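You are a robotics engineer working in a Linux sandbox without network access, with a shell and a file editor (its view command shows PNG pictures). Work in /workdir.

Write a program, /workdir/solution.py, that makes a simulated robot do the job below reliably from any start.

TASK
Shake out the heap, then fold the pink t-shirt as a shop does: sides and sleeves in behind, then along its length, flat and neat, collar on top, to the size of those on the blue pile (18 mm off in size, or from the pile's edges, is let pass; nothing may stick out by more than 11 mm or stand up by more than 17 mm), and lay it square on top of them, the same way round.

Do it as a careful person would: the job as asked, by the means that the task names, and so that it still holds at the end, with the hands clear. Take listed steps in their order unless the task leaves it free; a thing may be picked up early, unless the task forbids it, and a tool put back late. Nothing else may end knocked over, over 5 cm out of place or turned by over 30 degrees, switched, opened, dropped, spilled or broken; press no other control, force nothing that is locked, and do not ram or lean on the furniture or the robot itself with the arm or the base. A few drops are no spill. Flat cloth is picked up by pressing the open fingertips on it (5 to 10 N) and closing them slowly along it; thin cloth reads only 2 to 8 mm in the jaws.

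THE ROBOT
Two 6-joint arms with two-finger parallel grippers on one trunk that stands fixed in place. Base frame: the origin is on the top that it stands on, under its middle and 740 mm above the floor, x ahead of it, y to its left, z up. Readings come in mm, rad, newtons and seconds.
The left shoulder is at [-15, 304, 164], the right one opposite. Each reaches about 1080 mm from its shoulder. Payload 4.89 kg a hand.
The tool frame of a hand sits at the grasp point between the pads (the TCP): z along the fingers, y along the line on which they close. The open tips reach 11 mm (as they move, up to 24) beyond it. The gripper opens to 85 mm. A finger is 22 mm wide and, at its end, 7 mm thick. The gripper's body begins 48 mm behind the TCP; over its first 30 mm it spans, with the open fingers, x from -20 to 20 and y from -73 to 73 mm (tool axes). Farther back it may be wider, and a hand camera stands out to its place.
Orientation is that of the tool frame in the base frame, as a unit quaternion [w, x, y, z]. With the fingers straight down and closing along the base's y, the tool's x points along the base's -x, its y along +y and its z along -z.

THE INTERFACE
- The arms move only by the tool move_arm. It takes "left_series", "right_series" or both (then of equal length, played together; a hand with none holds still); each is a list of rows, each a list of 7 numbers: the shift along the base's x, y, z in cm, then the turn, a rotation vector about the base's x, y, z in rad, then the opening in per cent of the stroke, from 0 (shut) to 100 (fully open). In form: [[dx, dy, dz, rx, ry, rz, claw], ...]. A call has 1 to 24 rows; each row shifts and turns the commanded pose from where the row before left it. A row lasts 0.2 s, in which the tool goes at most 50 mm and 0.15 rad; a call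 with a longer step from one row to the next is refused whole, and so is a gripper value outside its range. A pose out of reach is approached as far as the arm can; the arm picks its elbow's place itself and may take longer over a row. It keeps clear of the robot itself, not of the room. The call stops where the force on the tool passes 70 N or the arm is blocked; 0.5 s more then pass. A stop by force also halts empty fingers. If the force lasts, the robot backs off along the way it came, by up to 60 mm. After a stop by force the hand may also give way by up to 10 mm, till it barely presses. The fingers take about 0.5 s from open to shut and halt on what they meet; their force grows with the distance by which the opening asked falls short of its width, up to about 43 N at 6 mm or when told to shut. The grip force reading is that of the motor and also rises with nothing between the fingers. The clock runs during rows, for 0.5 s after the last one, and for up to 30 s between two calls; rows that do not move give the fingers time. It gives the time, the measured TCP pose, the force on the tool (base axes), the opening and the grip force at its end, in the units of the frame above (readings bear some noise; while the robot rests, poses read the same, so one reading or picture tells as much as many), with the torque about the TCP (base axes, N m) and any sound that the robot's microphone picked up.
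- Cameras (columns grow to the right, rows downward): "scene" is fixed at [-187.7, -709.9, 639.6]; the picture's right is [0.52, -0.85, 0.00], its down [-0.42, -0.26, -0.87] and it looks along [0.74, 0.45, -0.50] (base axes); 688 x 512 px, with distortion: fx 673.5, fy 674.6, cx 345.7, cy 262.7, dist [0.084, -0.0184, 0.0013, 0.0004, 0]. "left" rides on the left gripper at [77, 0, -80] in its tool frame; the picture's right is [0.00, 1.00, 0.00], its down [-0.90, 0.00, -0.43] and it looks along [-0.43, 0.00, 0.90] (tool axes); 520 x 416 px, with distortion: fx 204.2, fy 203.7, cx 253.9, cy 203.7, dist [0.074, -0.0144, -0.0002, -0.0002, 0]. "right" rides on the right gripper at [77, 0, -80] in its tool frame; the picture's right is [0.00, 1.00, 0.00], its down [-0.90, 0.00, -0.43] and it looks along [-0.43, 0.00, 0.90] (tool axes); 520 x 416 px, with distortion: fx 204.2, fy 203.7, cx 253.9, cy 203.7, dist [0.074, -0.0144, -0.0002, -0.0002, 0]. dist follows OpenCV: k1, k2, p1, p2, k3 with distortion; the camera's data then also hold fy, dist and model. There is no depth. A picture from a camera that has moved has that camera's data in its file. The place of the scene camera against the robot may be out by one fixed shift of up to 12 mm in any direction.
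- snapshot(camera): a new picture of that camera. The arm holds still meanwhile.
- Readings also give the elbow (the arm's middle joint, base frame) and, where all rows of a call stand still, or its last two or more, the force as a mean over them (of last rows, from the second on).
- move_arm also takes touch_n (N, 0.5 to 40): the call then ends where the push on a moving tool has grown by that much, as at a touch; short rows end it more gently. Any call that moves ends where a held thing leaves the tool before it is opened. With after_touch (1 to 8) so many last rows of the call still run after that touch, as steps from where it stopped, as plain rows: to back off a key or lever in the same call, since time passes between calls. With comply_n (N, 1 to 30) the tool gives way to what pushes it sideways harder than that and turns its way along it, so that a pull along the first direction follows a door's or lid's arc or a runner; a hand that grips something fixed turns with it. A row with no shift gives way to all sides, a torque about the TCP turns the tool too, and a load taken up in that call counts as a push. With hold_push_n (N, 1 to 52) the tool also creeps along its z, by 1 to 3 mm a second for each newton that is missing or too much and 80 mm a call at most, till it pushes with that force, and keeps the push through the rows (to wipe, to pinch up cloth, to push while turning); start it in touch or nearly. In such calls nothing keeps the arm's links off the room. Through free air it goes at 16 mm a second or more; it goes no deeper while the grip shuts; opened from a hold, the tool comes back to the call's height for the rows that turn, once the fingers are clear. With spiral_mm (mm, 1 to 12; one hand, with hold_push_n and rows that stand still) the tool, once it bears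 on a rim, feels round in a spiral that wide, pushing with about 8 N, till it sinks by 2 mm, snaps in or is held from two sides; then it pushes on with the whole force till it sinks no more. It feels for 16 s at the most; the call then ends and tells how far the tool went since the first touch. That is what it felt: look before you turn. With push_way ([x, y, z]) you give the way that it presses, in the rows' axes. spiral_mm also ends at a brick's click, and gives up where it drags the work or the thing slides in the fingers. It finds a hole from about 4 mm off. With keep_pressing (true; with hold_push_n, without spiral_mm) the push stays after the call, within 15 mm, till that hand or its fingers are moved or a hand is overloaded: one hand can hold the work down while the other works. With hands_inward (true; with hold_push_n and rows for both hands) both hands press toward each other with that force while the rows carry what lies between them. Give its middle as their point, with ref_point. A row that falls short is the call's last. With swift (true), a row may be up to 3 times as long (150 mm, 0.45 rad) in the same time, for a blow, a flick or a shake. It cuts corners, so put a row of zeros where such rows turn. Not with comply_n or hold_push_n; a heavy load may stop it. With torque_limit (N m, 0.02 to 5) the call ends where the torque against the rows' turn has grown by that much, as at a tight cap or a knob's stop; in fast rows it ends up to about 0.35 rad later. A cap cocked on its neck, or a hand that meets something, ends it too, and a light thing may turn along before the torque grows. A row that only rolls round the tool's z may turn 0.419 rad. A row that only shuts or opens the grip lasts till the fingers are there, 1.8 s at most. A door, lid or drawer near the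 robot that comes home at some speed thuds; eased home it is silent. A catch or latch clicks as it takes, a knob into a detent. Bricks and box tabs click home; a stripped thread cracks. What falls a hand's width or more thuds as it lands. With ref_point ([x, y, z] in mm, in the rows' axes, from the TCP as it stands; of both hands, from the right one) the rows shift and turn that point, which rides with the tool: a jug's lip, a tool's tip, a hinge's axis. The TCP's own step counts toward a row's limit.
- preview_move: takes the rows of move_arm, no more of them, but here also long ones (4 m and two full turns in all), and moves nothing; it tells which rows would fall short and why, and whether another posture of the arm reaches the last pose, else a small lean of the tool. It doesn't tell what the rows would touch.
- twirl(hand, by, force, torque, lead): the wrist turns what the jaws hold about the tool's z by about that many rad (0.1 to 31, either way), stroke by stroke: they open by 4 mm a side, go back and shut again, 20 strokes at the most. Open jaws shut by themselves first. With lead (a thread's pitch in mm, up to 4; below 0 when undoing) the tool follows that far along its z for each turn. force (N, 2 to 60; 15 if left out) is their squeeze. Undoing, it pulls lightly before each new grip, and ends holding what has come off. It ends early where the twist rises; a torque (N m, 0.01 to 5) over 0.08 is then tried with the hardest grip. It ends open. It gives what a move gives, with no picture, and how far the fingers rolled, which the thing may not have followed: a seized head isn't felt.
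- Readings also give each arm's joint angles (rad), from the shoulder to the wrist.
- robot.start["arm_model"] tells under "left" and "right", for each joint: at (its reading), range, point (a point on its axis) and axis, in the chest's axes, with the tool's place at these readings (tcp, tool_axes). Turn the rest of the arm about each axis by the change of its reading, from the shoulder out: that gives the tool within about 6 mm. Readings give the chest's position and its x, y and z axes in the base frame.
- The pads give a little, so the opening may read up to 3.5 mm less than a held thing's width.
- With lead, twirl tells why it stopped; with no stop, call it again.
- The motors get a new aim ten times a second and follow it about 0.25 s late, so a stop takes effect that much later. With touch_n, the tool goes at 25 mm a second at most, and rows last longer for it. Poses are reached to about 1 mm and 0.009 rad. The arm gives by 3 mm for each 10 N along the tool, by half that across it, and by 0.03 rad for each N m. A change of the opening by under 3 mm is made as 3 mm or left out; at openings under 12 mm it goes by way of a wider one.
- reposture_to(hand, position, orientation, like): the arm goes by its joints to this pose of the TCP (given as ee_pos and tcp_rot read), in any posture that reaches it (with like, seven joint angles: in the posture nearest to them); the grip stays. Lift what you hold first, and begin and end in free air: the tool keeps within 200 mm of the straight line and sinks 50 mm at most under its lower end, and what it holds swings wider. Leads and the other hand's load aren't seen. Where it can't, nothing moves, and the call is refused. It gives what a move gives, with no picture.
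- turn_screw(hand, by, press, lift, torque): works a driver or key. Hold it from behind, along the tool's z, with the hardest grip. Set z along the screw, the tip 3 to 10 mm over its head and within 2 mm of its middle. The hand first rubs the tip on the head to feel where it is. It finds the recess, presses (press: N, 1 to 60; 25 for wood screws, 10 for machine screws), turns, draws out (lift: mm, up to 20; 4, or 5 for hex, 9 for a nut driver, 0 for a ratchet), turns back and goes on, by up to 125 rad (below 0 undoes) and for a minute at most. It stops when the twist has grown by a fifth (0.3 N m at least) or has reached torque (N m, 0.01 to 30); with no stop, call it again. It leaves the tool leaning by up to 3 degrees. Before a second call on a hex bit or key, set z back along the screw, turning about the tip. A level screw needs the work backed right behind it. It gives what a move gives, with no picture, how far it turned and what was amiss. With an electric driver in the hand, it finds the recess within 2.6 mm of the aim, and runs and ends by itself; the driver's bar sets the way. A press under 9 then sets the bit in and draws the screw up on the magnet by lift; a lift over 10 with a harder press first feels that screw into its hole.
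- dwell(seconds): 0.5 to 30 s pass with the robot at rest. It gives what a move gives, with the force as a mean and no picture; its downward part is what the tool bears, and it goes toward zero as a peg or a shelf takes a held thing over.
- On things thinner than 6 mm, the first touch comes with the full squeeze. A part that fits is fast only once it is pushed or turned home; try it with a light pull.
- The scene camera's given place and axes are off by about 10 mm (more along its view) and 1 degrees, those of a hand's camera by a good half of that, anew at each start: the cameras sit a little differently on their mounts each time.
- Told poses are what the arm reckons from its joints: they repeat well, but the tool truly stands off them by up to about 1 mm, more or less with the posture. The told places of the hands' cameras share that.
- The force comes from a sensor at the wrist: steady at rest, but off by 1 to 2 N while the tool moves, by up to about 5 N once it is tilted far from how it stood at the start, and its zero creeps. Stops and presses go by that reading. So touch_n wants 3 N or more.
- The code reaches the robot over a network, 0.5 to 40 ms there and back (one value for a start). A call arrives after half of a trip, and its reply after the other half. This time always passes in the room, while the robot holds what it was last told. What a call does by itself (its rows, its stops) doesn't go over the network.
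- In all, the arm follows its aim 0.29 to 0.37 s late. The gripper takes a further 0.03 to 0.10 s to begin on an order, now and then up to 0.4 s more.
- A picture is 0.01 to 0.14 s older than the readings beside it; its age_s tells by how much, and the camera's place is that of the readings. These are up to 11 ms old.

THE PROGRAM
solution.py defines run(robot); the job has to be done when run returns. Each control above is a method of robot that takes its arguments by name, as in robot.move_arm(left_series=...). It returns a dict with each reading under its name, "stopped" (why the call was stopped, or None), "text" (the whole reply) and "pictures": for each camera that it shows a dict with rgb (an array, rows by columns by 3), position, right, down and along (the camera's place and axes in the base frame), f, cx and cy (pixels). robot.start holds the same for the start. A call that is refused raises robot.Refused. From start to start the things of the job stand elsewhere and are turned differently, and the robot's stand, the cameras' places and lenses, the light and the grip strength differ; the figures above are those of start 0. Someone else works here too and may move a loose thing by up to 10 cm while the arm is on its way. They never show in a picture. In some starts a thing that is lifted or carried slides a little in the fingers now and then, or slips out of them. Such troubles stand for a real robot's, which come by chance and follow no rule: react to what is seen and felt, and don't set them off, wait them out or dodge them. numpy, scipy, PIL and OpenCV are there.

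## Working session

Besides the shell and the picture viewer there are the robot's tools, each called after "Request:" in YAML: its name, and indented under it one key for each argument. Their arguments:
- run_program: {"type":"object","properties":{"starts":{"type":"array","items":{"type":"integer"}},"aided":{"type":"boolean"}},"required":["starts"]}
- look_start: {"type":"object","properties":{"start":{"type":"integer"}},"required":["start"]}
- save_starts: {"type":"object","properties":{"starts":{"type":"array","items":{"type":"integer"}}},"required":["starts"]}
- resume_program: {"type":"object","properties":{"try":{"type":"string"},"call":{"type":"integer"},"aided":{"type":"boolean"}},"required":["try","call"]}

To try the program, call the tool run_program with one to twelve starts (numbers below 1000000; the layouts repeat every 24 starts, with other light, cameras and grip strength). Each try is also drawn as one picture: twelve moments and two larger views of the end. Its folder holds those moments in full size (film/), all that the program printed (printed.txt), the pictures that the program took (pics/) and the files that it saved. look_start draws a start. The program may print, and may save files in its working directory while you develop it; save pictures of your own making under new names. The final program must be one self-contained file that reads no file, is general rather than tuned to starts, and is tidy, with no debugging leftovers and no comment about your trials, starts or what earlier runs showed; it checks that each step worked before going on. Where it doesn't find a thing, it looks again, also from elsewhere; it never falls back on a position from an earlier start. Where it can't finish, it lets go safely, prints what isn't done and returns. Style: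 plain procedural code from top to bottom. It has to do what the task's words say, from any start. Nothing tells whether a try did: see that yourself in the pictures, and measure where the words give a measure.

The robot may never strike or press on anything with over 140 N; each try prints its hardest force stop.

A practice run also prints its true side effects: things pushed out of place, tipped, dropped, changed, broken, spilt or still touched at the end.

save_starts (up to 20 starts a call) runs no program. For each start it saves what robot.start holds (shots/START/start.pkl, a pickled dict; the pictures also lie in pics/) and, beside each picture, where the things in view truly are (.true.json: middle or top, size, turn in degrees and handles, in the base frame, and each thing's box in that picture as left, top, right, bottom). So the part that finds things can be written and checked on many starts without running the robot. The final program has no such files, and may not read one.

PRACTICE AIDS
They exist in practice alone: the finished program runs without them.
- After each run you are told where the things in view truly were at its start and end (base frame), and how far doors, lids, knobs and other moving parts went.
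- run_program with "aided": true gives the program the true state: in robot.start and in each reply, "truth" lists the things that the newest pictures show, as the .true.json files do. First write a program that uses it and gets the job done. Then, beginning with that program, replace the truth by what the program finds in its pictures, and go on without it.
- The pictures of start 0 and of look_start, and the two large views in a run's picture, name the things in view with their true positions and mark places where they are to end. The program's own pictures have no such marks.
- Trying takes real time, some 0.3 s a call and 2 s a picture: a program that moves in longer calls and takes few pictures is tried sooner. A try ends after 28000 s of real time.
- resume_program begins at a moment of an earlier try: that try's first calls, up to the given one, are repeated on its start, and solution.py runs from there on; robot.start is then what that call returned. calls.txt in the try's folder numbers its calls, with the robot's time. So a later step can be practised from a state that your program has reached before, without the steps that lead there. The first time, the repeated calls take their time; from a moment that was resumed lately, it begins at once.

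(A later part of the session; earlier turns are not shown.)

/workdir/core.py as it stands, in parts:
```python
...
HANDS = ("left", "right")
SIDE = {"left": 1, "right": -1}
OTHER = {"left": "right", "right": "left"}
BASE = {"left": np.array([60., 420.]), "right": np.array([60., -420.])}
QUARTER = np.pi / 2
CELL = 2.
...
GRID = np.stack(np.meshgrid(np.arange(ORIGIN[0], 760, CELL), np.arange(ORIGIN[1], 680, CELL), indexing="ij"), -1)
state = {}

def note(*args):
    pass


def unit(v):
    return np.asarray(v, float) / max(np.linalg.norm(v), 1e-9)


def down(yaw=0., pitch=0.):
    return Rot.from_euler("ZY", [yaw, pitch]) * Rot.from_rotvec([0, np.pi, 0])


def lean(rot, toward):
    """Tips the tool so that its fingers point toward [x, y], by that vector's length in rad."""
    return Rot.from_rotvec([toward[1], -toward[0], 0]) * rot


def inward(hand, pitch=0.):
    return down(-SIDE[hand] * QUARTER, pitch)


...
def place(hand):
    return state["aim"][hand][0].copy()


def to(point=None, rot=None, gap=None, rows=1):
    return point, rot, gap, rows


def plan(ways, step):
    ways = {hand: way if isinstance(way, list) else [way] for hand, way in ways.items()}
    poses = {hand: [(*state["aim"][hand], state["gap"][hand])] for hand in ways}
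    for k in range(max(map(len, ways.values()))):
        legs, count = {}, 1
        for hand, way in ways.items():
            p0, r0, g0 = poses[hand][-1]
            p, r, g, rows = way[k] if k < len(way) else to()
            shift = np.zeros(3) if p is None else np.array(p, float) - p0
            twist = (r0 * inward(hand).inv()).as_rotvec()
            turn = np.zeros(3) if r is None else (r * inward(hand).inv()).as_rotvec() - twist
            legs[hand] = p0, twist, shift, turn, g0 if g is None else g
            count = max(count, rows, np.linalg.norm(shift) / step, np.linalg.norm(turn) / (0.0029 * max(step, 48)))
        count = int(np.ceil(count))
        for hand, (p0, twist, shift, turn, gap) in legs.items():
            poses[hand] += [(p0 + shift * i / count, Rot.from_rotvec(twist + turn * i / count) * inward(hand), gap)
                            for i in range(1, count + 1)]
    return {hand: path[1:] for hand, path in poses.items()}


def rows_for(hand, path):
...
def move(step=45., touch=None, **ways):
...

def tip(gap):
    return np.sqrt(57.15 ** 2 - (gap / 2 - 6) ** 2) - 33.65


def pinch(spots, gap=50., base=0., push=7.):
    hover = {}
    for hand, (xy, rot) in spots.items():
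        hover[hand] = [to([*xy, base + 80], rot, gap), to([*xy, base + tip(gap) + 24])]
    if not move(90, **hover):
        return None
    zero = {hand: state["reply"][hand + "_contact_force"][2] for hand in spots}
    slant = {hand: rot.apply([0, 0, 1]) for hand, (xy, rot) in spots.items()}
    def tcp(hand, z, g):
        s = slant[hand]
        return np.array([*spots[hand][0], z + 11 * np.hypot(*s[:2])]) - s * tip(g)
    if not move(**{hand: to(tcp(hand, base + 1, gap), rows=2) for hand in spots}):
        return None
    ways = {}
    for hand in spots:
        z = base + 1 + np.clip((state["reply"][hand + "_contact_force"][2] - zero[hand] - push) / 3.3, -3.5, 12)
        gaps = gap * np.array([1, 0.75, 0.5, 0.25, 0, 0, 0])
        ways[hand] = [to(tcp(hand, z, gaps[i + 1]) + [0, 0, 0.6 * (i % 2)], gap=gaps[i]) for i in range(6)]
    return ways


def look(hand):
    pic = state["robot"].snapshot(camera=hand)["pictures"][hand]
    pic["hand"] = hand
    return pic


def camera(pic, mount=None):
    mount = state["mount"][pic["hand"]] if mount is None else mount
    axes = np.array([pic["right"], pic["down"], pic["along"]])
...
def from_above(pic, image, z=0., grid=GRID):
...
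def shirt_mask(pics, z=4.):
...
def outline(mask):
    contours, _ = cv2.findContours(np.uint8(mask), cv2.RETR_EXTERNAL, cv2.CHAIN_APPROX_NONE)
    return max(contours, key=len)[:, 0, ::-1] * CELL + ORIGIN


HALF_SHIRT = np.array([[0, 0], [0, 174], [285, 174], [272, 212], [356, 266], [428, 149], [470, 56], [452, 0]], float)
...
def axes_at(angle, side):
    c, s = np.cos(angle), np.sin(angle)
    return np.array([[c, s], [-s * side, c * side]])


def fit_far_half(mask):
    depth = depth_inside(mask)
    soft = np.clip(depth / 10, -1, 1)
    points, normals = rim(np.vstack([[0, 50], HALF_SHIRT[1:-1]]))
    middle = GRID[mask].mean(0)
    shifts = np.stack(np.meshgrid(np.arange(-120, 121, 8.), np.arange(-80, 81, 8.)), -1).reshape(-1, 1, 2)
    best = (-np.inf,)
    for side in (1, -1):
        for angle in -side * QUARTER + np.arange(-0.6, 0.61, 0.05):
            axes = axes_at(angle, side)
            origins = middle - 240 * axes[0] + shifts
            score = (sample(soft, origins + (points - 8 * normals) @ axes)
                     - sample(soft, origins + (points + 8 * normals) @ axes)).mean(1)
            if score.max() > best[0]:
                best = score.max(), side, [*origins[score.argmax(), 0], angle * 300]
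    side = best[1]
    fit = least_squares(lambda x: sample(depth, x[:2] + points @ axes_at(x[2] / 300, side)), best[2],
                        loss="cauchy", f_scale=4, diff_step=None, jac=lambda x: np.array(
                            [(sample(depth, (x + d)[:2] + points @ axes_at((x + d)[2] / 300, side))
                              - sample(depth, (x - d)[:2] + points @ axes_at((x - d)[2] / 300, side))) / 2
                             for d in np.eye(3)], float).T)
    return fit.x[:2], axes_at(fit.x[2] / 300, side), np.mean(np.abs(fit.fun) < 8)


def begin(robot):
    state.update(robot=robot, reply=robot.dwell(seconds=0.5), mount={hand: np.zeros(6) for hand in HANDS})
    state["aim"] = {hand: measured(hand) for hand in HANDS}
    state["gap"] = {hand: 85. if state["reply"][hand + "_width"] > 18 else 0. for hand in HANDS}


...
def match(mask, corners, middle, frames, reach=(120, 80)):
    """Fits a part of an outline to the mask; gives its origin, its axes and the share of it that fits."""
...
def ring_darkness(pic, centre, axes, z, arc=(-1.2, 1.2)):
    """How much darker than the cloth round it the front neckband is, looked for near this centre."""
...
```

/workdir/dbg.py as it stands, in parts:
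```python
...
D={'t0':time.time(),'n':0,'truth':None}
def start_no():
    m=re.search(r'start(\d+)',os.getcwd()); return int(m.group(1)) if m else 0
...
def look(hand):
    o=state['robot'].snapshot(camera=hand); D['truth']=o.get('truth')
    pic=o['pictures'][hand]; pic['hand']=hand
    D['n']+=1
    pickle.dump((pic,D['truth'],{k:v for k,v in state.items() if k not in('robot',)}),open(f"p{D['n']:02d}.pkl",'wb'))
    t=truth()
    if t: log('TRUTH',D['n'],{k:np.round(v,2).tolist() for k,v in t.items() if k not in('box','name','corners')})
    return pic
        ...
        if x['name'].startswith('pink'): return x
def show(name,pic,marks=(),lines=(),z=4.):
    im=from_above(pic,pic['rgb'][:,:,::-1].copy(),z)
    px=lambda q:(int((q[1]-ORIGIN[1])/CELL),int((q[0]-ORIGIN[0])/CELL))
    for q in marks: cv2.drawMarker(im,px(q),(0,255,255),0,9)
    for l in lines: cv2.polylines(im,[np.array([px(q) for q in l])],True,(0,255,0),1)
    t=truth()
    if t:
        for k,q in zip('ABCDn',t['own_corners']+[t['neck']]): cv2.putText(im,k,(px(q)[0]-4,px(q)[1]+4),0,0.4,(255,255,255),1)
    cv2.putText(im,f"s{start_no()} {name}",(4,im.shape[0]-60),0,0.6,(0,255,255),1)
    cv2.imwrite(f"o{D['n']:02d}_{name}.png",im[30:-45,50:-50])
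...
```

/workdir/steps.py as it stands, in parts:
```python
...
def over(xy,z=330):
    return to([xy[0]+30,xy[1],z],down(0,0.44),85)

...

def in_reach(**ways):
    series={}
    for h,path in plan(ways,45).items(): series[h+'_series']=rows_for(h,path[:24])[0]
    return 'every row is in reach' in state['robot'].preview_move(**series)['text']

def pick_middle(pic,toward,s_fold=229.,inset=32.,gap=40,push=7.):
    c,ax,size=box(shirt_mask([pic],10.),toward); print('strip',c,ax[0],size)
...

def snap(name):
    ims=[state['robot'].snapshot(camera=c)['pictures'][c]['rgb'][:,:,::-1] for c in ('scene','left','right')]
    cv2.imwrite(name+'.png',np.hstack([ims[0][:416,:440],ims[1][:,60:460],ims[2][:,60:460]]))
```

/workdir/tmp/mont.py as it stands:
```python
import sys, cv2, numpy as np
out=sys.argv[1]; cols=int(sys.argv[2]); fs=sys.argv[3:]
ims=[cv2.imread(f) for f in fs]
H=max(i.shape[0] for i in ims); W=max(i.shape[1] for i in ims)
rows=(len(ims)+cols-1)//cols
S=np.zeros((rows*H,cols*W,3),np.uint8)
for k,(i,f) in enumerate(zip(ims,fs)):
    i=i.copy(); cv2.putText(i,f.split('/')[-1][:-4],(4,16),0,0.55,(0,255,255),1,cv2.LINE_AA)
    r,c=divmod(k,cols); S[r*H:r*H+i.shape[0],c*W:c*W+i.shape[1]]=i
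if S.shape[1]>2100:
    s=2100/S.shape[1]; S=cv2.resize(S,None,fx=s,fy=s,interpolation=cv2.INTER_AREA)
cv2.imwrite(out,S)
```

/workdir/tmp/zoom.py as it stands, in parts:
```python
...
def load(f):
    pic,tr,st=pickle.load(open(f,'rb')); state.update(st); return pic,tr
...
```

View /workdir/tmp/m.png

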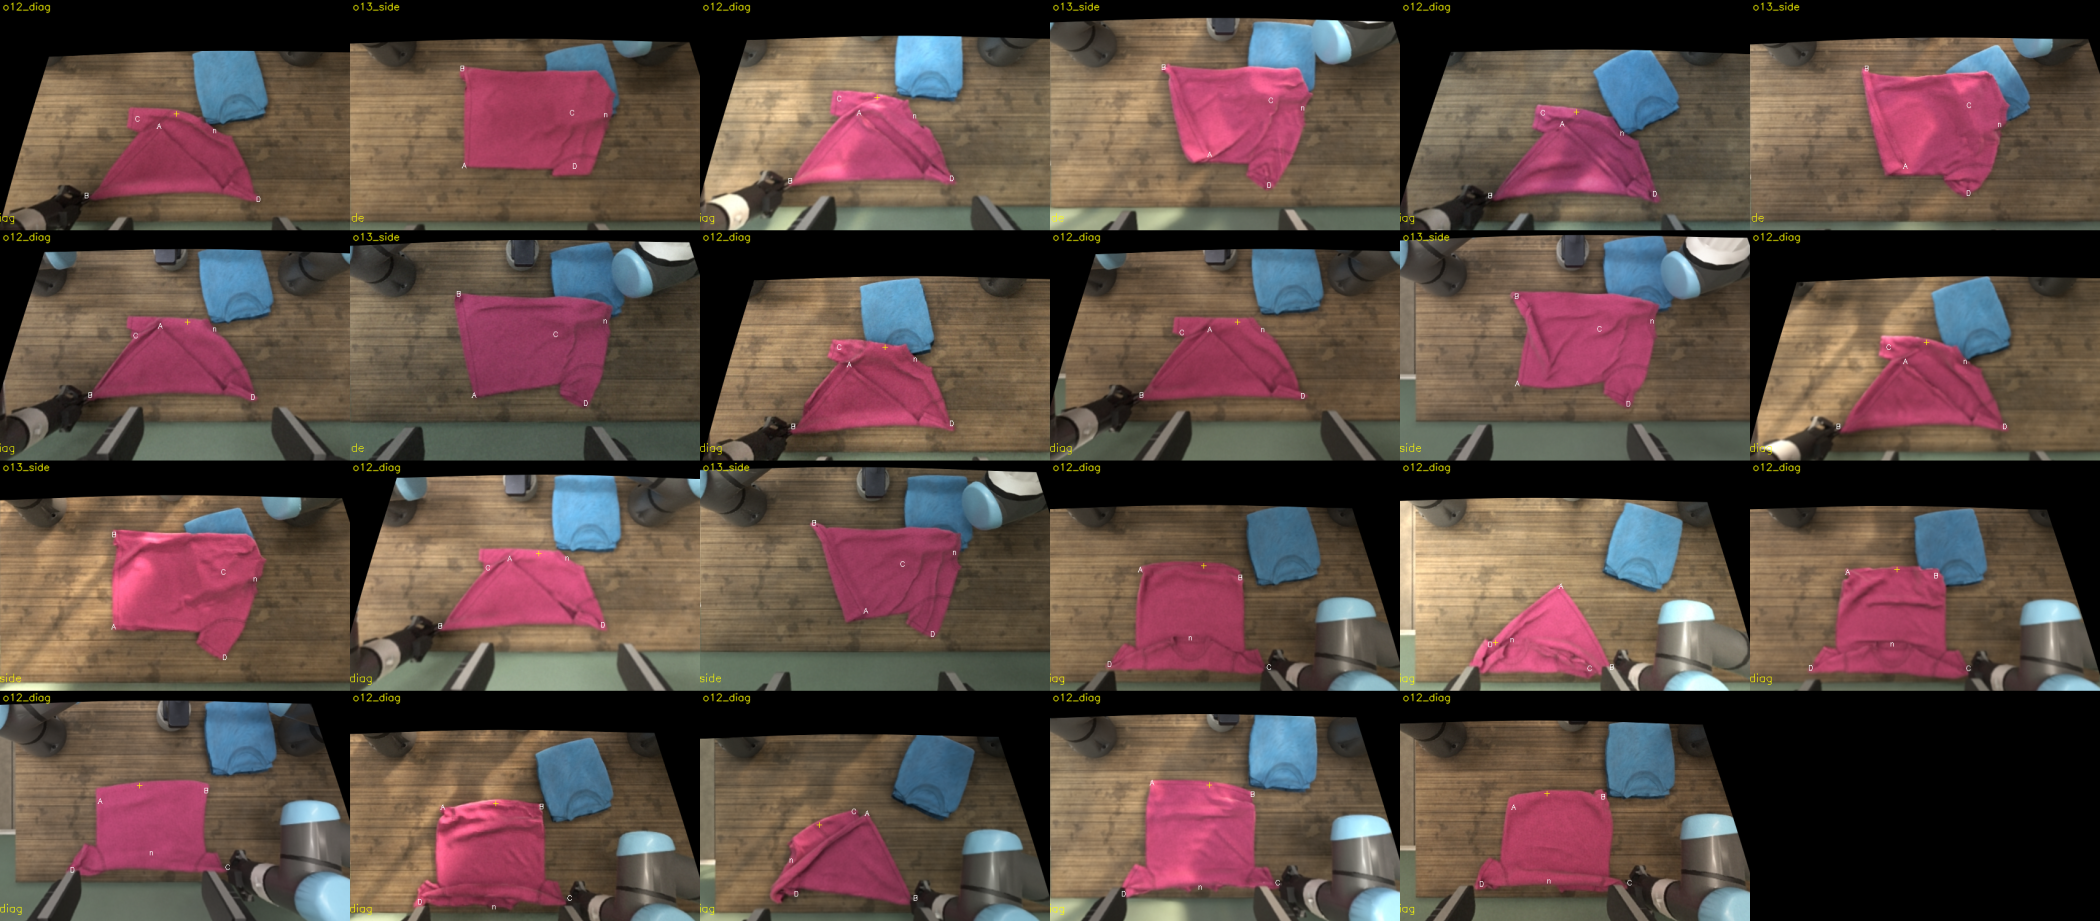

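```bash
cd /workdir; cp core.py tmp/core_v1.py; python3 - <<'E'
s=open('core.py').read()
s=s.replace('''def note(*args):
    pass
''','''def note(*args):
    pass


def show(*args, **options):
    pass
''')
s=s.replace('''def plan(ways, step):''','''def tip(gap):
    """How far the fingertips reach beyond the TCP at this opening."""
    return np.sqrt(57.15 ** 2 - (gap / 2 - 6) ** 2) - 33.65


def into_wall(point, rot, gap):
    """How far the hand, taken as a few balls with a margin, would reach into the wall."""
    balls = [([0, side * (gap / 2 + 3), tip(gap) - 12], 13) for side in (1, -1)]
    balls += [([0, side * (44 + gap / 8), -62], 22) for side in (1, -1)]
    balls += [([80, 0, -88], 27), ([-55, 0, -150], 25), ([0, 0, -242], 62)]
    return point[0] + max(rot.apply(centre)[0] + radius for centre, radius in balls) + 6 - state["wall"]


def eased(hand, point, rot, gap):
    """Leans the tool about its fingertips as far as the wall and the arm's own base call for."""
    for _ in range(18):
        tcp = point - rot.apply([0, 0, tip(gap)])
        wrist = (tcp - rot.apply([0, 0, 242]))[:2] - BASE[hand]
        if into_wall(tcp, rot, gap) > 0:
            rot = lean(rot, [0.04, 0])
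        elif np.linalg.norm(wrist) < 272:
            rot = lean(rot, -0.04 * unit(wrist))
    return rot


def tips(hand, xy, z, rot, gap=None, rows=1):
    """A waypoint that is given by the place of the shut fingertips."""
    point = np.array([*xy, z])
    rot = eased(hand, point, rot, gap or 0.)
    return to(point - rot.apply([0, 0, tip(0)]), rot, gap, rows)


def plan(ways, step):''')
s=s.replace('''    return {hand: path[1:] for hand, path in poses.items()}
''','''    return {hand: [(p - [max(into_wall(p, r, gap), 0), 0, 0], r, gap) for p, r, gap in path[1:]]
            for hand, path in poses.items()}
''')
s=s.replace('''def tip(gap):
    return np.sqrt(57.15 ** 2 - (gap / 2 - 6) ** 2) - 33.65


def pinch''','''def in_reach(**ways):
    series = {hand + "_series": rows_for(hand, path[:24])[0] for hand, path in plan(ways, 150.).items()}
    return "every row is in reach" in state["robot"].preview_move(**series)["text"]


def pinch''')
a=s.index('def pinch'); b=s.index('def look')
s=s[:a]+'''def pinch(spots, gap=50., base=0., push=7., drift=None):
    """Presses the open fingertips on the cloth; gives the waypoints that shut them along it, or None."""
    rots = {hand: eased(hand, np.array([*xy, base]), rot, gap) for hand, (xy, rot) in spots.items()}

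    def tcp(hand, z, width):
        slant, across = rots[hand].apply([[0, 0, 1], [0, 1, 0]])
        rise = 11 * abs(rots[hand].apply([1, 0, 0])[2]) + (width / 2 + 4) * abs(across[2])
        xy = spots[hand][0] + (0 if drift is None else drift * (gap - width) / 2)
        return np.array([*xy, z + rise]) - slant * tip(width)

    if not move(90, **{hand: [to(tcp(hand, base + 70, gap), rots[hand], gap), to(tcp(hand, base + 26, gap))]
                       for hand in spots}):
        return None
    zero = {hand: state["reply"][hand + "_contact_force"][2] for hand in spots}
    if not move(**{hand: to(tcp(hand, base + 1, gap), rows=2) for hand in spots}):
        return None
    ways, gaps = {}, gap * np.array([1, 0.75, 0.5, 0.25, 0, 0, 0])
    for hand in spots:
        z = base + 1 + np.clip((state["reply"][hand + "_contact_force"][2] - zero[hand] - push) / 3.3, -3.5, 12)
        ways[hand] = [to(tcp(hand, z, gaps[i + 1]) + [0, 0, 0.6 * (i % 2)], gap=gaps[i]) for i in range(6)]
    return ways


def holds(*hands):
    return all(state["reply"][hand + "_width"] > 0.8 for hand in hands)


'''+s[b:]
s=s.replace('''state.update(robot=robot, reply=robot.dwell(seconds=0.5), mount''','''state.update(robot=robot, reply=robot.dwell(seconds=0.5), wall=np.inf, mount''')
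a=s.index('def fit_far_half'); b=s.index('def begin')
s=s[:a]+s[b:]
s+='''

def fit_far_half(mask):
    """Fits the half of the shirt that lies toward the wall: s runs from hem to collar, t to the wall."""
    frames = [(-side * QUARTER + a, side) for side in (1, -1) for a in np.arange(-0.6, 0.71, 0.05)]
    return match(mask, np.vstack([[0, 50], HALF_SHIRT[1:-1]]), np.array([240., 0]), frames)
'''
open('core.py','w').write(s)
E
cat > job.py <<'E'
from core import *

FOLD = 103.
PILE_TOP = 41.


def both(*poses):
    return {hand: [pose[hand] for pose in poses] for hand in HANDS}


def then(first, second):
    count = max(map(len, first.values()))
    return {hand: first.get(hand, [to()] * count) + second[hand] for hand in HANDS}


def turned(hand, way):
    """The tool pointing down, closing along this way, with its camera on the outer side."""
    return Rot.from_rotvec([0, 0, np.arctan2(way[1], way[0])]) * inward(hand)


def abreast(x, y, span, z, rows=1):
    return {hand: tips(hand, [x, y + SIDE[hand] * span / 2], z, inward(hand), rows=rows) for hand in HANDS}


def off_pile(points):
    centre, axes = state["pile"]
    return (np.abs((points - centre) @ axes.T) - [125, 112]).max(-1)


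def let_go(shift, gap=30.):
    move(60, **{hand: [to(gap=gap, rows=3), to(place(hand) + [*shift, 70])] for hand in HANDS})


def overview(z=470., xy=None):
    xy = [state["wall"] - 230, -70] if xy is None else xy
    move(110, left=[to([*place("left")[:2], max(170, place("left")[2])]), to([400, 400, 350], down(), 85)],
         right=[to([*place("right")[:2], max(170, place("right")[2])]), to([*xy, z], down(0, 0.2), 85), to()])
    return look("right")


def far_end(mask, origin):
    points = GRID[mask]
    end = points[np.argmax(np.linalg.norm(points - origin, axis=1))]
    return end - 16 * unit(end - points[np.linalg.norm(points - end, axis=1) < 45].mean(0))


def draw_line(hand, closing, length):
    """Lifts and shakes the shirt, draws it out on the table and gives the place of its trailing end."""
    side, other, top, x = SIDE[hand], OTHER[hand], min(650, length + 90), min(480, state["wall"] - 140)
    high, low = to([x - 20, side * 20, top], inward(hand, -0.8)), to([x - 20, side * 20, top - 90])
    move(80, **{hand: closing + [to([*place(hand)[:2], 120]), high],
                other: [to(gap=60)] + [to()] * (len(closing) - 1) + [
                    to([*place(other)[:2], max(130, place(other)[2])]), to([x - 20, -side * 400, 330], inward(other), 85)]})
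    if not holds(hand):
        return None
    move(100, **{hand: [low, high, low, high, to(rows=2)]})
    move(75, **{hand: [to([x, -side * 20, top - 70]), to([x, side * (length * 0.45 - 20), top * 0.42], inward(hand, -0.4)),
                       to([x, side * (length - 60), 50], inward(hand))],
                other: [to(), to(), to([x, -side * 150, 380])]})
    pic = look(other)
    end = far_end(shirt_mask([pic], 8.), place(hand)[:2])
    show("line", pic, [end])
    return end if holds(hand) else None


def find_corner(pic):
    """Takes the heap by its middle and draws it out, so that a corner trails."""
    middle = GRID[shirt_mask([pic], 50.)].mean(0)
    rot = eased("right", np.array([*middle, 20.]), inward("right"), 85)
    move(100, right=[tips("right", middle, 180, rot, 85), tips("right", middle, 22, rot)], left=to([420, 350, 330], inward("left")))
    return draw_line("right", [to(gap=gap) for gap in (68, 51, 34, 17, 0, 0, 0, 0)], 340)


def stretch(most):
    move(right=to(place("right") - [0, most, 0], rows=most // 5), touch=3.)
    return place("left")[1] - place("right")[1]


def shake_out(corner):
    """From one corner to the opposite one, from there to one side of the shirt, which is shaken and laid flat."""
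    wall = state["wall"]
    closing = pinch({"left": (corner, inward("left"))}, 55)
    end = closing and draw_line("left", closing["left"], 560)
    closing = end is not None and pinch({"right": (end, inward("right"))}, 55)
    if not closing:
        return False
    span, x = np.linalg.norm(place("left")[:2] - end), max(215, wall - 380)
    move(80, **then(closing, both(abreast(400, -50, span, 230), abreast(x + 60, -50, span, 420), abreast(x + 60, -50, span, 340),
                                  abreast(x + 60, -50, span, 420), abreast(x, -50, span, 420, 3))))
    if not holds(*HANDS):
        return False
    move(60, **both(abreast(x, -50, span, 320), abreast((x + wall - 75) / 2, -50, span, 150), abreast(wall - 75, -50, span, 17)))
    move(90, left=[to(gap=50, rows=2), to(place("left") + [-20, 0, 80]), to([wall - 210, 60, 440], down(0, 0.2), 85), to()])
    pic, held = look("left"), place("right")[:2]
    mask = shirt_mask([pic])
    edge = outline(mask)
    edge = edge[(np.abs(np.linalg.norm(edge - held, axis=1) - 400) < 5) & (off_pile(edge) > 10)]
    if not len(edge):
        return False
    spot = edge[np.argmin(edge[:, 0])]
    spot = spot + 14 * unit(GRID[mask][np.linalg.norm(GRID[mask] - spot, axis=1) < 40].mean(0) - spot)
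    show("diag", pic, [spot])
    closing = pinch({"left": (spot, turned("left", (spot - held)[::-1] * [1, -1]))}, 45)
    if not closing:
        return False
    lift = {"left": to([spot[0] + 30, spot[1], 200]), "right": to([held[0] - 20, held[1], 200])}
    high, low = abreast(wall - 200, -40, 412, 500), abreast(wall - 200, -40, 412, 420)
    move(80, **then(closing, both(lift, high, low, high, low, high)))
    if not holds(*HANDS):
        return False
    lay_flat(412)
    return True


def folding_place():
    """Where the middle of the hem is to lie, and the shirt's axes there."""
    axes = axes_at(QUARTER + 0.25, -1)
    origin = np.array([0.62 * state["wall"] - 15, -355.])
    while origin[1] > -470 and off_pile(origin + np.array([[447, -FOLD], [470, -56], [470, 56]]) @ axes).min() < 0:
        origin[1] -= 5
    return origin, axes


def lay_flat(span):
    """Lays the hanging shirt down from the wall toward the robot."""
    origin, axes = folding_place()
    ends = {hand: origin + np.array([224 + SIDE[hand] * span / 2, -FOLD]) @ axes for hand in HANDS}
    room = {hand: (state["wall"] - 40 - ends[hand][0]) / axes[1, 0] for hand in HANDS}

    def pose(left, right, z, rows=1):
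        spots = {"left": ends["left"] + left * axes[1], "right": ends["right"] + right * axes[1]}
        middle, along = (spots["left"] + spots["right"]) / 2, unit(spots["left"] - spots["right"])
        return {hand: tips(hand, middle + SIDE[hand] * span / 2 * along, z, turned(hand, along[::-1] * [1, -1]), rows=rows)
                for hand in HANDS}

    move(50, **both(pose(room["left"], room["right"], 420), pose(room["left"], room["right"], 375, 3),
                    pose(room["left"] - 85, room["right"] - 5, 280), pose(165, 150, 130), pose(45, 45, 35), pose(0, 0, 12, 2)))
    let_go(15 * axes[1])


def edges_at(mask, origin, axes, places):
    """The least and the greatest t of the cloth at these values of s."""
    points = (outline(mask) - origin) @ axes.T
    rows = [points[np.abs(points[:, 0] - s) < 10, 1] for s in places]
    return np.array([[row.min(), row.max()] if len(row) else [0, 0] for row in rows]) + [-1, 1]


def hang_by_fold_line(origin, axes):
    """Lifts the shirt by the fold line of its far side and lays it down turned over, with that side folded in."""
    spots = origin + np.array([[432, FOLD], [16, FOLD]]) @ axes
    closing = pinch({hand: (spot, turned(hand, axes[1])) for hand, spot in zip(HANDS, spots)}, 40)
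    if not closing:
        return False
    x, y = state["wall"] - 200, spots[:, 1].mean() / 2
    lift = {hand: to([spot[0] - 30, spot[1], 150]) for hand, spot in zip(HANDS, spots)}
    move(70, **then(closing, both(lift, abreast(x, y, 405, 430), abreast(x, y, 405, 370), abreast(x, y, 405, 430))))
    if not holds(*HANDS):
        return False
    span = stretch(60)
    print("span", span)
    lay_flat(span - 5)
    return True


def fold_far_side(mask, origin, axes):
    """Takes the far side by the hem's corner and the sleeve's tip and turns it over onto the back."""
    points = (outline(mask) - origin) @ axes.T
    corner, sleeve = points[np.argmax(points @ [-1, 1])], points[np.argmax(points @ [0.1, 1])]
    near = edges_at(mask, origin, axes, [30, 415])[:, 0]
    grips = {"right": np.array([points[np.abs(points[:, 1] - 150) < 10, 0].min() + 14, corner[1] - 13]), "left": sleeve - [4, 15]}
    held = {"right": 174 - 35, "left": 266 - 37}
    show("flap", None, [origin + grip @ axes for grip in grips.values()], [origin + HALF_SHIRT @ axes])
    ways = pinch({hand: (origin + grips[hand] @ axes, turned(hand, axes[1])) for hand in HANDS}, 44, drift=-0.5 * axes[1])
    if not ways:
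        return False
    for hand, (s, t) in grips.items():
        line = np.interp(s, [30, 415], near) + 2 * FOLD - 2
        start, end = t - 11, 2 * line - held[hand]
        for a in np.linspace(0, np.pi, 10)[1:]:
            share = (1 - np.cos(a)) / 2
            z = 0.8 * (held[hand] - line) * np.sin(a) + 4 + 12 * share
            tilt = {"left": 0.7, "right": 0.35}[hand] * a / np.pi
            ways[hand].append(tips(hand, origin + np.array([s, start + (end - start) * share]) @ axes, z,
                                   lean(turned(hand, axes[1]), tilt * axes[1])))
        ways[hand].append(to())
    move(45, **ways)
    done = holds(*HANDS)
    move(45, **{hand: [to(gap=24, rows=3), to(place(hand) + [*(-40 * axes[1]), 4], rows=3), to(place(hand) + [*(-45 * axes[1]), 70])]
                for hand in HANDS})
    return done


def box(mask, toward):
    """The middle, the axes (the first one nearest to toward, the second to its right) and the size of the cloth."""
    points = outline(mask)
    angle = np.radians(cv2.minAreaRect(np.float32(points))[2])
    axes = max((axes_at(angle + k * QUARTER, -1) for k in range(4)), key=lambda a: a[0] @ toward)
    points = points @ axes.T
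    return (points.max(0) + points.min(0)) / 2 @ axes, axes, np.ptp(points, axis=0) + CELL


def side_leans():
    """Sideways leans of the far and the near hand, the most upright ones first."""
    pairs = [(far, near) for far in (0, -0.08, -0.15, 0.1, -0.25) for near in (0, -0.1, 0.1, -0.2, 0.2, -0.3, 0.3, -0.4)]
    return sorted(pairs, key=lambda pair: np.abs(pair).sum())


def end_grips(spots, axes, closing_way, tilts, gap):
    """Brings both hands over one end of the strip, the left one on the far side; gives their orientations."""
    for tilt in tilts:
        for leans in side_leans():
            rots = {hand: lean(turned(hand, closing_way[hand]), [tilt, side] @ axes) for hand, side in zip(HANDS, leans)}
            above = {hand: np.array([*spots[hand], 0]) - rots[hand].apply([0, 0, tip(gap)]) for hand in HANDS}
            if any(into_wall(above[hand], rots[hand], gap) > 0 for hand in HANDS):
                continue
            ways = {hand: [to(above[hand] + [0, 150 * (hand == "left"), 170], rots[hand], gap), to(above[hand] + [0, 0, 100], rows=5)]
                    for hand in HANDS}
            closer = {"left": [-8, 0, 0], "right": [-8, 0, 0]}
            if in_reach(**{hand: ways[hand] + [to(above[hand]), to(above[hand] + closer[hand])] for hand in HANDS}):
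                print("leans", tilt, leans)
                return rots if move(110, **ways) else None
    return None


def fold_in_half(mask):
    """Carries the hem over onto the shoulders."""
    middle, axes, size = box(mask, folding_place()[1][0])
    origin = middle - size[0] / 2 * axes[0]
    points = (outline(mask) - origin) @ axes.T
    hem, top = edges_at(mask, origin, axes, [30, 410])
    across = dict(zip(HANDS, hem[::-1] + [-19, 19]))
    grips = {hand: np.array([points[np.abs(points[:, 1] - t) < 10, 0].min() + 12, t]) for hand, t in across.items()}
    spots = {hand: origin + grip @ axes for hand, grip in grips.items()}
    show("hem", None, spots.values())
    facing = {"left": axes[0], "right": -axes[0]}
    rots = end_grips(spots, axes, facing, (0, -0.12, -0.24), 44)
    ways = rots and pinch({hand: (spots[hand], rots[hand]) for hand in HANDS}, 44, drift=0.7 * axes[0])
    if not ways:
        return False
    for hand, (s, t) in grips.items():
        start, end = np.array([s + 15, t]), np.array([size[0] - 20 - 34, t + top.mean() - hem.mean()])
        last = lean(turned(hand, facing[hand]), [-0.5, 0.05] @ axes)
        for a in np.linspace(0, np.pi, 10)[1:]:
            share = (1 - np.cos(a)) / 2
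            rot = Rot.from_rotvec((last * rots[hand].inv()).as_rotvec() * share) * rots[hand]
            point = np.array([*(origin + (start + (end - start) * share) @ axes), 165 * np.sin(a) + 4 + 20 * share])
            ways[hand].append(to(point - rot.apply([0, 0, tip(0)]), rot))
        ways[hand].append(to())
    move(45, **ways)
    done = holds(*HANDS)
    move(45, **{hand: [to(gap=24, rows=3), to(place(hand) + [*(40 * axes[0]), 4], rows=3), to(place(hand) + [*(45 * axes[0]), 70])]
                for hand in HANDS})
    move(70, left=to(place("left") + [60, 120, 80]), right=to(place("right") + [20, -80, 80]))
    return done


def lay_on_pile(mask):
    """Takes the packet by the corners of its open end and lays it on the pile, turned over."""
    middle, axes, size = box(mask, folding_place()[1][0])
    origin = middle + size[0] / 2 * axes[0]
    sides = edges_at(mask, origin, axes, [-55])[0]
    spots = {hand: origin + np.array([-28, t]) @ axes for hand, t in zip(HANDS, sides[::-1] + [-19, 19])}
    show("packet", None, spots.values())
    rots = end_grips(spots, axes, dict.fromkeys(HANDS, -axes[0]), (-0.12,), 46)
    closing = rots and pinch({hand: (spots[hand], rots[hand]) for hand in HANDS}, 46, push=9.)
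    if not closing:
        return False
    centre, (along, across) = state["pile"]
    span, hang = np.ptp(sides) - 38 + 2, size[0] - 50
    first, last = np.arctan2(*-axes[0][::-1]), np.arctan2(*along[::-1])
    grip, out = (spots["left"] + spots["right"]) / 2, centre + 190 * along

    def pose(xy, z, angle=last, leans=np.zeros((2, 2)), rows=1):
        frame = axes_at(angle, 1)
        tilted = {hand: lean(turned(hand, frame[0]), tilt @ frame) for hand, tilt in zip(HANDS, leans)}
        return {hand: to(np.array([*(xy + SIDE[hand] * span / 2 * frame[1]), z]) - tilted[hand].apply([0, 0, tip(0)]), tilted[hand], rows=rows)
                for hand in HANDS}

    high = PILE_TOP + hang + 30
    lifts = [{hand: to(closing[hand][-1][0] + [*(-back * axes[0]), up]) for hand in HANDS} for back, up in ((10, 50), (90, 150), (170, high - 30))]
    move(45, **then(closing, both(*lifts)))
    if not holds(*HANDS):
        return False
    start = grip - 170 * axes[0]
    move(45, **both(*[pose(start + (out - start) * share, high, first + (last - first) * min(1.3 * share, 1)) for share in np.linspace(0, 1, 8)[1:]]))
    show("hang")
    end = hang - 120
    final = np.array([[-0.7, 0], [-0.7, 0]])
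    for left, right in ((0, 0), (0.15, 0), (0.3, 0.15), (0.45, 0.3), (0.6, 0.45), (0.75, 0.6)):
        leans = np.array([[-0.6, left], [-0.7, right]])
        ways = both(pose(centre + 40 * along, high, last, leans), pose(centre - 130 * along, high, last, leans),
                    pose(centre - 130 * along, high - 28, last, leans, 4),
                    pose(centre - 60 * along, PILE_TOP + hang - 65, last, leans),
                    pose(centre + (end - 40) * along, PILE_TOP + 50, last, (leans + final) / 2),
                    pose(centre + end * along, PILE_TOP + 22, last, final, 3))
        if in_reach(**ways):
            break
    print("lay leans", left, right)
    move(35, **ways)
    done = holds(*HANDS)
    move(45, **{hand: [to(gap=26, rows=3), to(place(hand) + [*(55 * along), 3], rows=4), to(place(hand) + [*(70 * along), 90])]
                for hand in HANDS})
    return done
E
python3 - <<'E'
s=open('/workdir/dbg.py').read()
s=s.replace("    D['n']+=1\n","    D['n']+=1; D['pic']=pic\n")
s=s.replace("def show(name,pic,marks=(),lines=(),z=4.):\n","def snap(name):\n    ims=[state['robot'].snapshot(camera=c)['pictures'][c]['rgb'][:,:,::-1] for c in ('left','right')]\n    cv2.imwrite(f\"s{D['n']:02d}_{name}.png\",np.hstack(ims))\ndef show(name,pic=None,marks=(),lines=(),z=4.):\n    if name=='hang': return snap(name)\n    pic=pic or D['pic']\n")
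s+='''
def restore(robot,f,n=20):
    begin(robot); st=pickle.load(open(f,'rb'))[2]; state['mount']=st['mount']; state['wall']=st['wall']; D['n']=n
    c,a=pickle.load(open('/workdir/tmp/piles.pkl','rb'))[start_no()%24]; state['pile']=st.get('pile',(np.array(c[:2]),axes_at(a,1)))
def close_up(name,pic,centre,axes,z,half=(170,160),res=0.7):
    G=centre+np.stack(np.meshgrid(np.arange(-half[0],half[0],res),np.arange(-half[1],half[1],res),indexing='ij'),-1)@axes
    im=from_above(pic,pic['rgb'][:,:,::-1].copy(),z,G); px=lambda q:(int((q[1]+half[1])/res),int((q[0]+half[0])/res))
    if name=='result': cv2.rectangle(im,px([-122,-107.5]),px([122,107.5]),(0,255,255),1)
    cv2.putText(im,f"s{start_no()} {name}",(4,im.shape[0]-8),0,0.6,(0,255,255),1)
    cv2.imwrite(f"c{D['n']:02d}_{name}.png",im)
'''
open('/workdir/dbg.py','w').write(s)
E
tail -4 runs/012_start0/calls.txt; ls runs/012_start0/*.pkl | tail -1
cat > solution.py <<'E'
import sys
sys.path.insert(0,'/workdir')
from dbg import *
from job import *
def run(robot):
    restore(robot,'/workdir/runs/012_start0/p13.pkl')
    pic=look('right')
    for cycle in range(2):
        mask=shirt_mask([pic]); o,ax,q=fit_far_half(mask)
        ring=ring_darkness(pic,o+457*ax[0],ax,3.); near=edges_at(mask,o,ax,[30,130,230,330,415])[:,0]
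        show('flat',pic,[],[o+HALF_SHIRT@ax]); print('fit',round(q,2),'ring',round(ring,3),near,o,ax[0])
        if cycle and ring<0.04: break
        print(hang_by_fold_line(o,ax)); pic=overview()
    mask=shirt_mask([pic]); o,ax,q=fit_far_half(mask); print('fit',round(q,2),edges_at(mask,o,ax,[30,130,230,330,415]).T)
    print(fold_far_side(mask,o,ax)); pic=overview(400.,o+[235,0]@ax); mask=shirt_mask([pic],8.)
    print(edges_at(mask,o,ax,[30,130,230,330,415]).T); close_up('strip',pic,o+[235,0]@ax,ax[::-1],8,(150,270))
E
```

```text
36 74.5 s move_arm
37 75.6 s move_arm
38 77.6 s move_arm
39 77.7 s snapshot
runs/012_start0/p13.pkl
```

Request:
resume_program:
  try: "012_start0"
  call: 39
  aided: true

```text
start 0: the program ran to its end; ended at 141 s after 24 calls; force stops 0; side effects: none; picture: runs/024_start0/film.png
truly, at the start (base frame, mm): pink t-shirt middle [429.0, -371.0, 35.0], its own corners (two of the hem, then the upper outer ends) [[349.0, -359.0, 2.0], [426.0, -348.0, 1.0], [435.0, -471.0, 1.0], [376.0, -292.0, 3.0]], the middle of its top edge [516.0, -432.0, 2.0], 17% lying open
truly, at the end (base frame, mm): pink t-shirt middle [293.0, -144.0, 7.0], its own corners (two of the hem, then the upper outer ends) [[408.0, -378.0, 20.0], [346.0, -380.0, 9.0], [318.0, -1.0, 7.0], [239.0, -20.0, 27.0]], the middle of its top edge [254.0, 70.0, 2.0], 49% lying open; folded blue t-shirt middle [201.0, 184.0, 31.0], turned -77.0 degrees; folded blue t-shirt middle [211.0, 197.0, 10.0], turned -80.0 degrees
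fit 0.77 ring 0.001 [-157.6 -145.6 -143.6 -143.5 -145.5] [ 294.6 -189.6] [-0.  1.]
89.6 ["stopped in row 12 (right hand): the force on the tool changed by as much as was asked; the commanded pose now lies on the row's line, as far along as "]
span 454.29999999999995
True
fit 0.83 ring 0.056 [-103.1 -109.2 -113.  -115.6 -123. ] [ 361.6 -384.6] [-0.2  1. ]
113.9 ["stopped in row 10 (right hand): the force on the tool changed by as much as was asked; the commanded pose now lies on the row's line, as far along as "]
span 440.2
True
fit 0.72 [[ -93.1 -101.3 -108.2 -115.1 -123.6]
 [ 175.6  174.9  174.3  223.4  204.4]]
138.0 ["left hand out of reach, approached as far as the arm can: row 4 (row 4: the arm would meet the robot's body; short by 11.0 mm and 0.0 rad)"]
True
[[ -88.4  -98.1 -107.  -117.1 -125.2]
 [ 108.1   91.8   80.9   73.6   65.9]]
```

```bash
cd /workdir; ls runs/024_start0; python3 tmp/mont.py tmp/m.png 2 runs/024_start0/o2[123]_fla*.png runs/024_start0/c*.png; cut -c1-220 runs/024_start0/log.txt | tail -12
```

```text
c24_strip.png
calls.txt
film
film.png
log.txt
o21_flat.png
o22_flat.png
o23_flap.png
p21.pkl
p22.pkl
p23.pkl
p24.pkl
pics
printed.txt
solution.py
[728s t=111.4] L[442 130 453] F[ 0.   0.  -0.7] w3.2 g42.8 R[ 442 -274  454] F[-0.6  0.  -1. ] w3.2 g35.5 
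[740s t=113.9] L[442 129 453] F[-0.4 -1.6 -0.9] w3.2 g42.8 R[ 442 -311  453] F[-0.3  1.7 -0.8] w3.2 g35.5 ["stopped in row 10 (right hand): the force on the tool changed by as much as was asked; the commanded pose now li
[767s t=118.8] L[173  28  35] F[ 0.3 -0.7  0.6] w3.2 g42.4 R[ 286 -394   34] F[-0.1  1.   0. ] w3.2 g35.8 
[777s t=120.6] L[188  32 105] F[-0.4  0.  -0.3] w30.4 g0.1 R[ 300 -390  104] F[ 0.  -0.5 -0.8] w30.4 g0.0 
[780s t=122.9] L[400 401 350] F[-0.5  0.   0. ] w85.3 g0.1 R[412 -70 470] F[ 0.2 -1.1 -0.3] w85.3 g0.0 
TRUTH 23 {'centre': [330.0, -137.0, 5.0], 'top_z': 27.0, 'own_corners': [[518.0, -353.0, 2.0], [341.0, -383.0, 8.0], [320.0, -3.0, 12.0], [502.0, 27.0, 3.0]], 'lies_open': 0.73, 'neck': [258.0, 70.0, 2.0]}
[784s t=125.5] L[497  15  47] F[-0.2  0.5  0.7] w44.4 g0.0 R[ 507 -350   48] F[-0.5 -0.1 -0.2] w43.5 g0.1 
[791s t=126.5] L[498  15  25] F[-0.7  1.7  7.6] w44.7 g1.6 R[ 507 -350   24] F[-0.3  0.4  4.6] w44.1 g0.4 
[872s t=136.4] L[208 -42  34] F[-0.2 -0.6 -0.1] w2.3 g27.6 R[ 425 -366   38] F[-0.5  1.   0.7] w3.5 g11.1 
[887s t=138.0] L[206 -42  34] F[ 0.8 -0.5  0.4] w24.4 g0.0 R[ 412 -368   39] F[0.3 0.4 0.2] w24.4 g0.1 ["left hand out of reach, approached as far as the arm can: row 4 (row 4: the arm would meet the robot's body; short 
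[898s t=140.5] L[400 400 350] F[-0.1 -0.2 -0.1] w85.3 g0.1 R[ 308 -155  400] F[ 0.5 -0.9  0. ] w85.3 g0.1 
TRUTH 24 {'centre': [293.0, -144.0, 7.0], 'top_z': 35.0, 'own_corners': [[408.0, -378.0, 20.0], [346.0, -380.0, 9.0], [318.0, -1.0, 7.0], [239.0, -20.0, 27.0]], 'lies_open': 0.49, 'neck': [254.0, 70.0, 2.0]}
```

View /workdir/tmp/m.png

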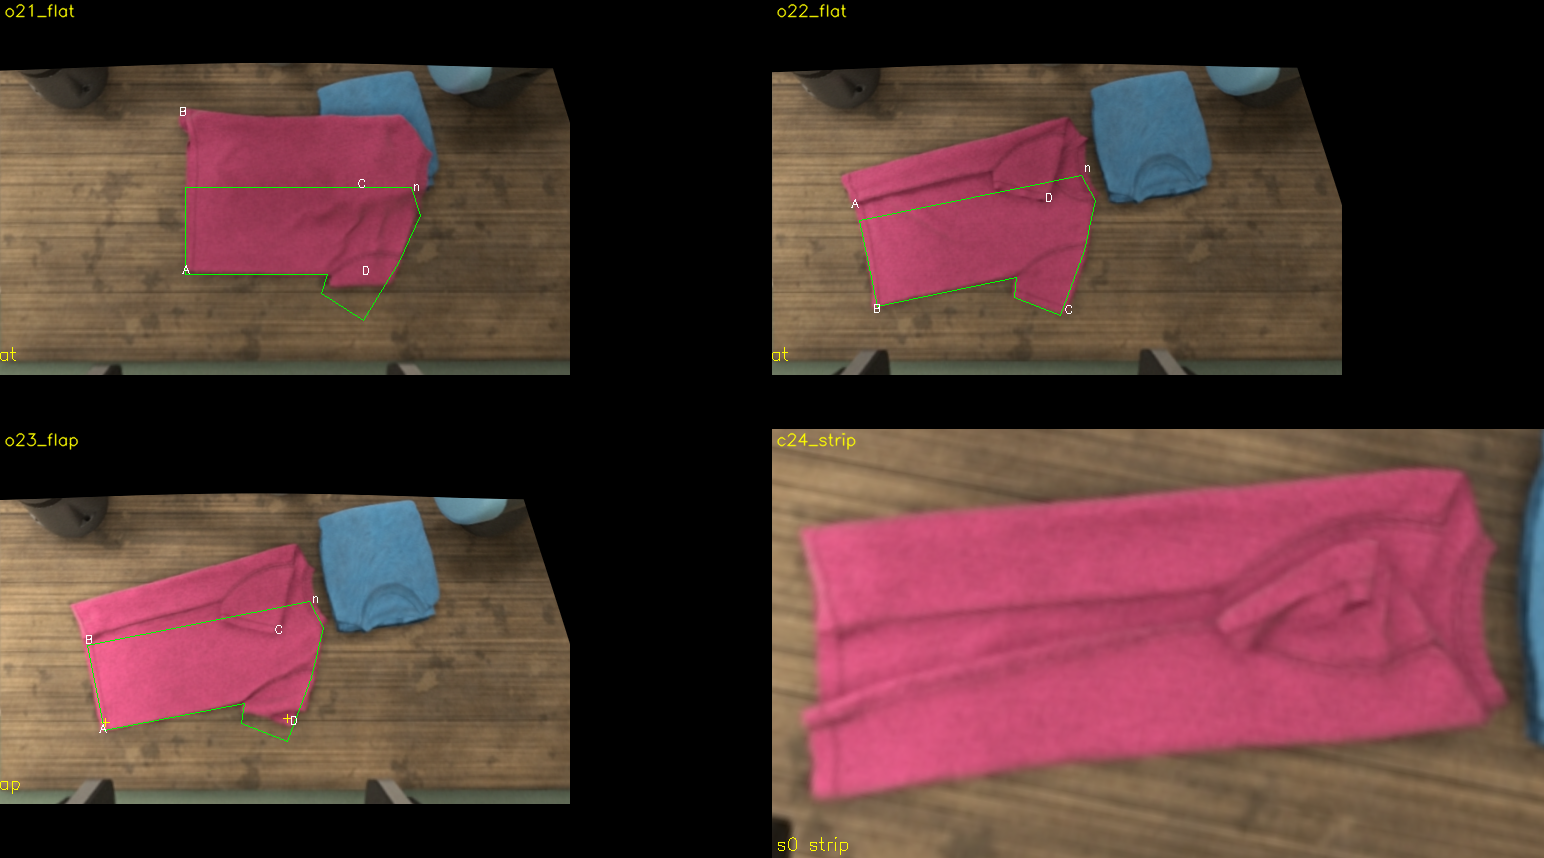

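```bash
cd /workdir; tail -3 runs/024_start0/calls.txt; cat >> dbg.py <<'E'
def side_view(name,centre,z=30):
    c=np.array([min(state['wall']-160,centre[0]+170),centre[1]-330]); d=unit(centre-c)
    move(110,right=[to([*c,260],inward('right')),to([*c,130],down(np.arctan2(d[1],d[0]),-0.75)),to()])
    side=core.look('right')['rgb'][::-1,::-1,::-1]
    cv2.imwrite(f"c{D['n']:02d}_{name}.png",cv2.resize(side[170:400,130:400],None,fx=2,fy=2,interpolation=cv2.INTER_CUBIC))
E
cat > solution.py <<'E'
import sys
sys.path.insert(0,'/workdir')
from dbg import *
from job import *
def run(robot):
    restore(robot,'/workdir/runs/024_start0/p24.pkl',30)
    pic=look('right'); mask=shirt_mask([pic],8.)
    print(fold_in_half(mask)); o,ax=folding_place()
    pic=overview(330.,o+[350,0]@ax); mask=shirt_mask([pic],14.); m,ax,size=box(mask,ax[0]); print(m,ax[0],size); close_up('packet',pic,m,ax,14)
    print(lay_on_pile(mask)); c,ax=state['pile']
    move(110,left=[to([400,400,330],inward('left'),85),to([400,560,400],down()),to([300,740,400],down(0.6)),to([220,900,340],down(1.2))],right=[to(),to([350,100,330],down(0.5,0.2),85),to([c[0]+30,c[1],330],down(0,0.44)),to(),to()])
    close_up('result',look('right'),c,ax,55); side_view('side',c)
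E
```

```text
61 138.0 s move_arm
62 140.5 s move_arm
63 140.5 s snapshot
```

Request:
resume_program:
  try: "024_start0"
  call: 63
  aided: true

```text
start 0: the program ran to its end; ended at 193 s after 37 calls; force stops 0; side effects: none; picture: runs/025_start0/film.png
truly, at the start (base frame, mm): pink t-shirt middle [429.0, -371.0, 35.0], its own corners (two of the hem, then the upper outer ends) [[349.0, -359.0, 2.0], [426.0, -348.0, 1.0], [435.0, -471.0, 1.0], [376.0, -292.0, 3.0]], the middle of its top edge [516.0, -432.0, 2.0], 17% lying open
truly, at the end (base frame, mm): pink t-shirt middle [194.0, 163.0, 63.0], its own corners (two of the hem, then the upper outer ends) [[203.0, 84.0, 34.0], [318.0, 181.0, 43.0], [200.0, 246.0, 49.0], [236.0, 177.0, 49.0]], the middle of its top edge [299.0, 227.0, 49.0], 22% lying open; folded blue t-shirt middle [194.0, 192.0, 31.0], turned -74.0 degrees; folded blue t-shirt middle [210.0, 198.0, 10.0], turned -79.0 degrees
leans 0 (0, -0.2)
False
[261.4 -58.4] [-0.3  1. ] [249.2 197.1]
leans -0.12 (0, 0)
lay leans 0.15 0
True
```

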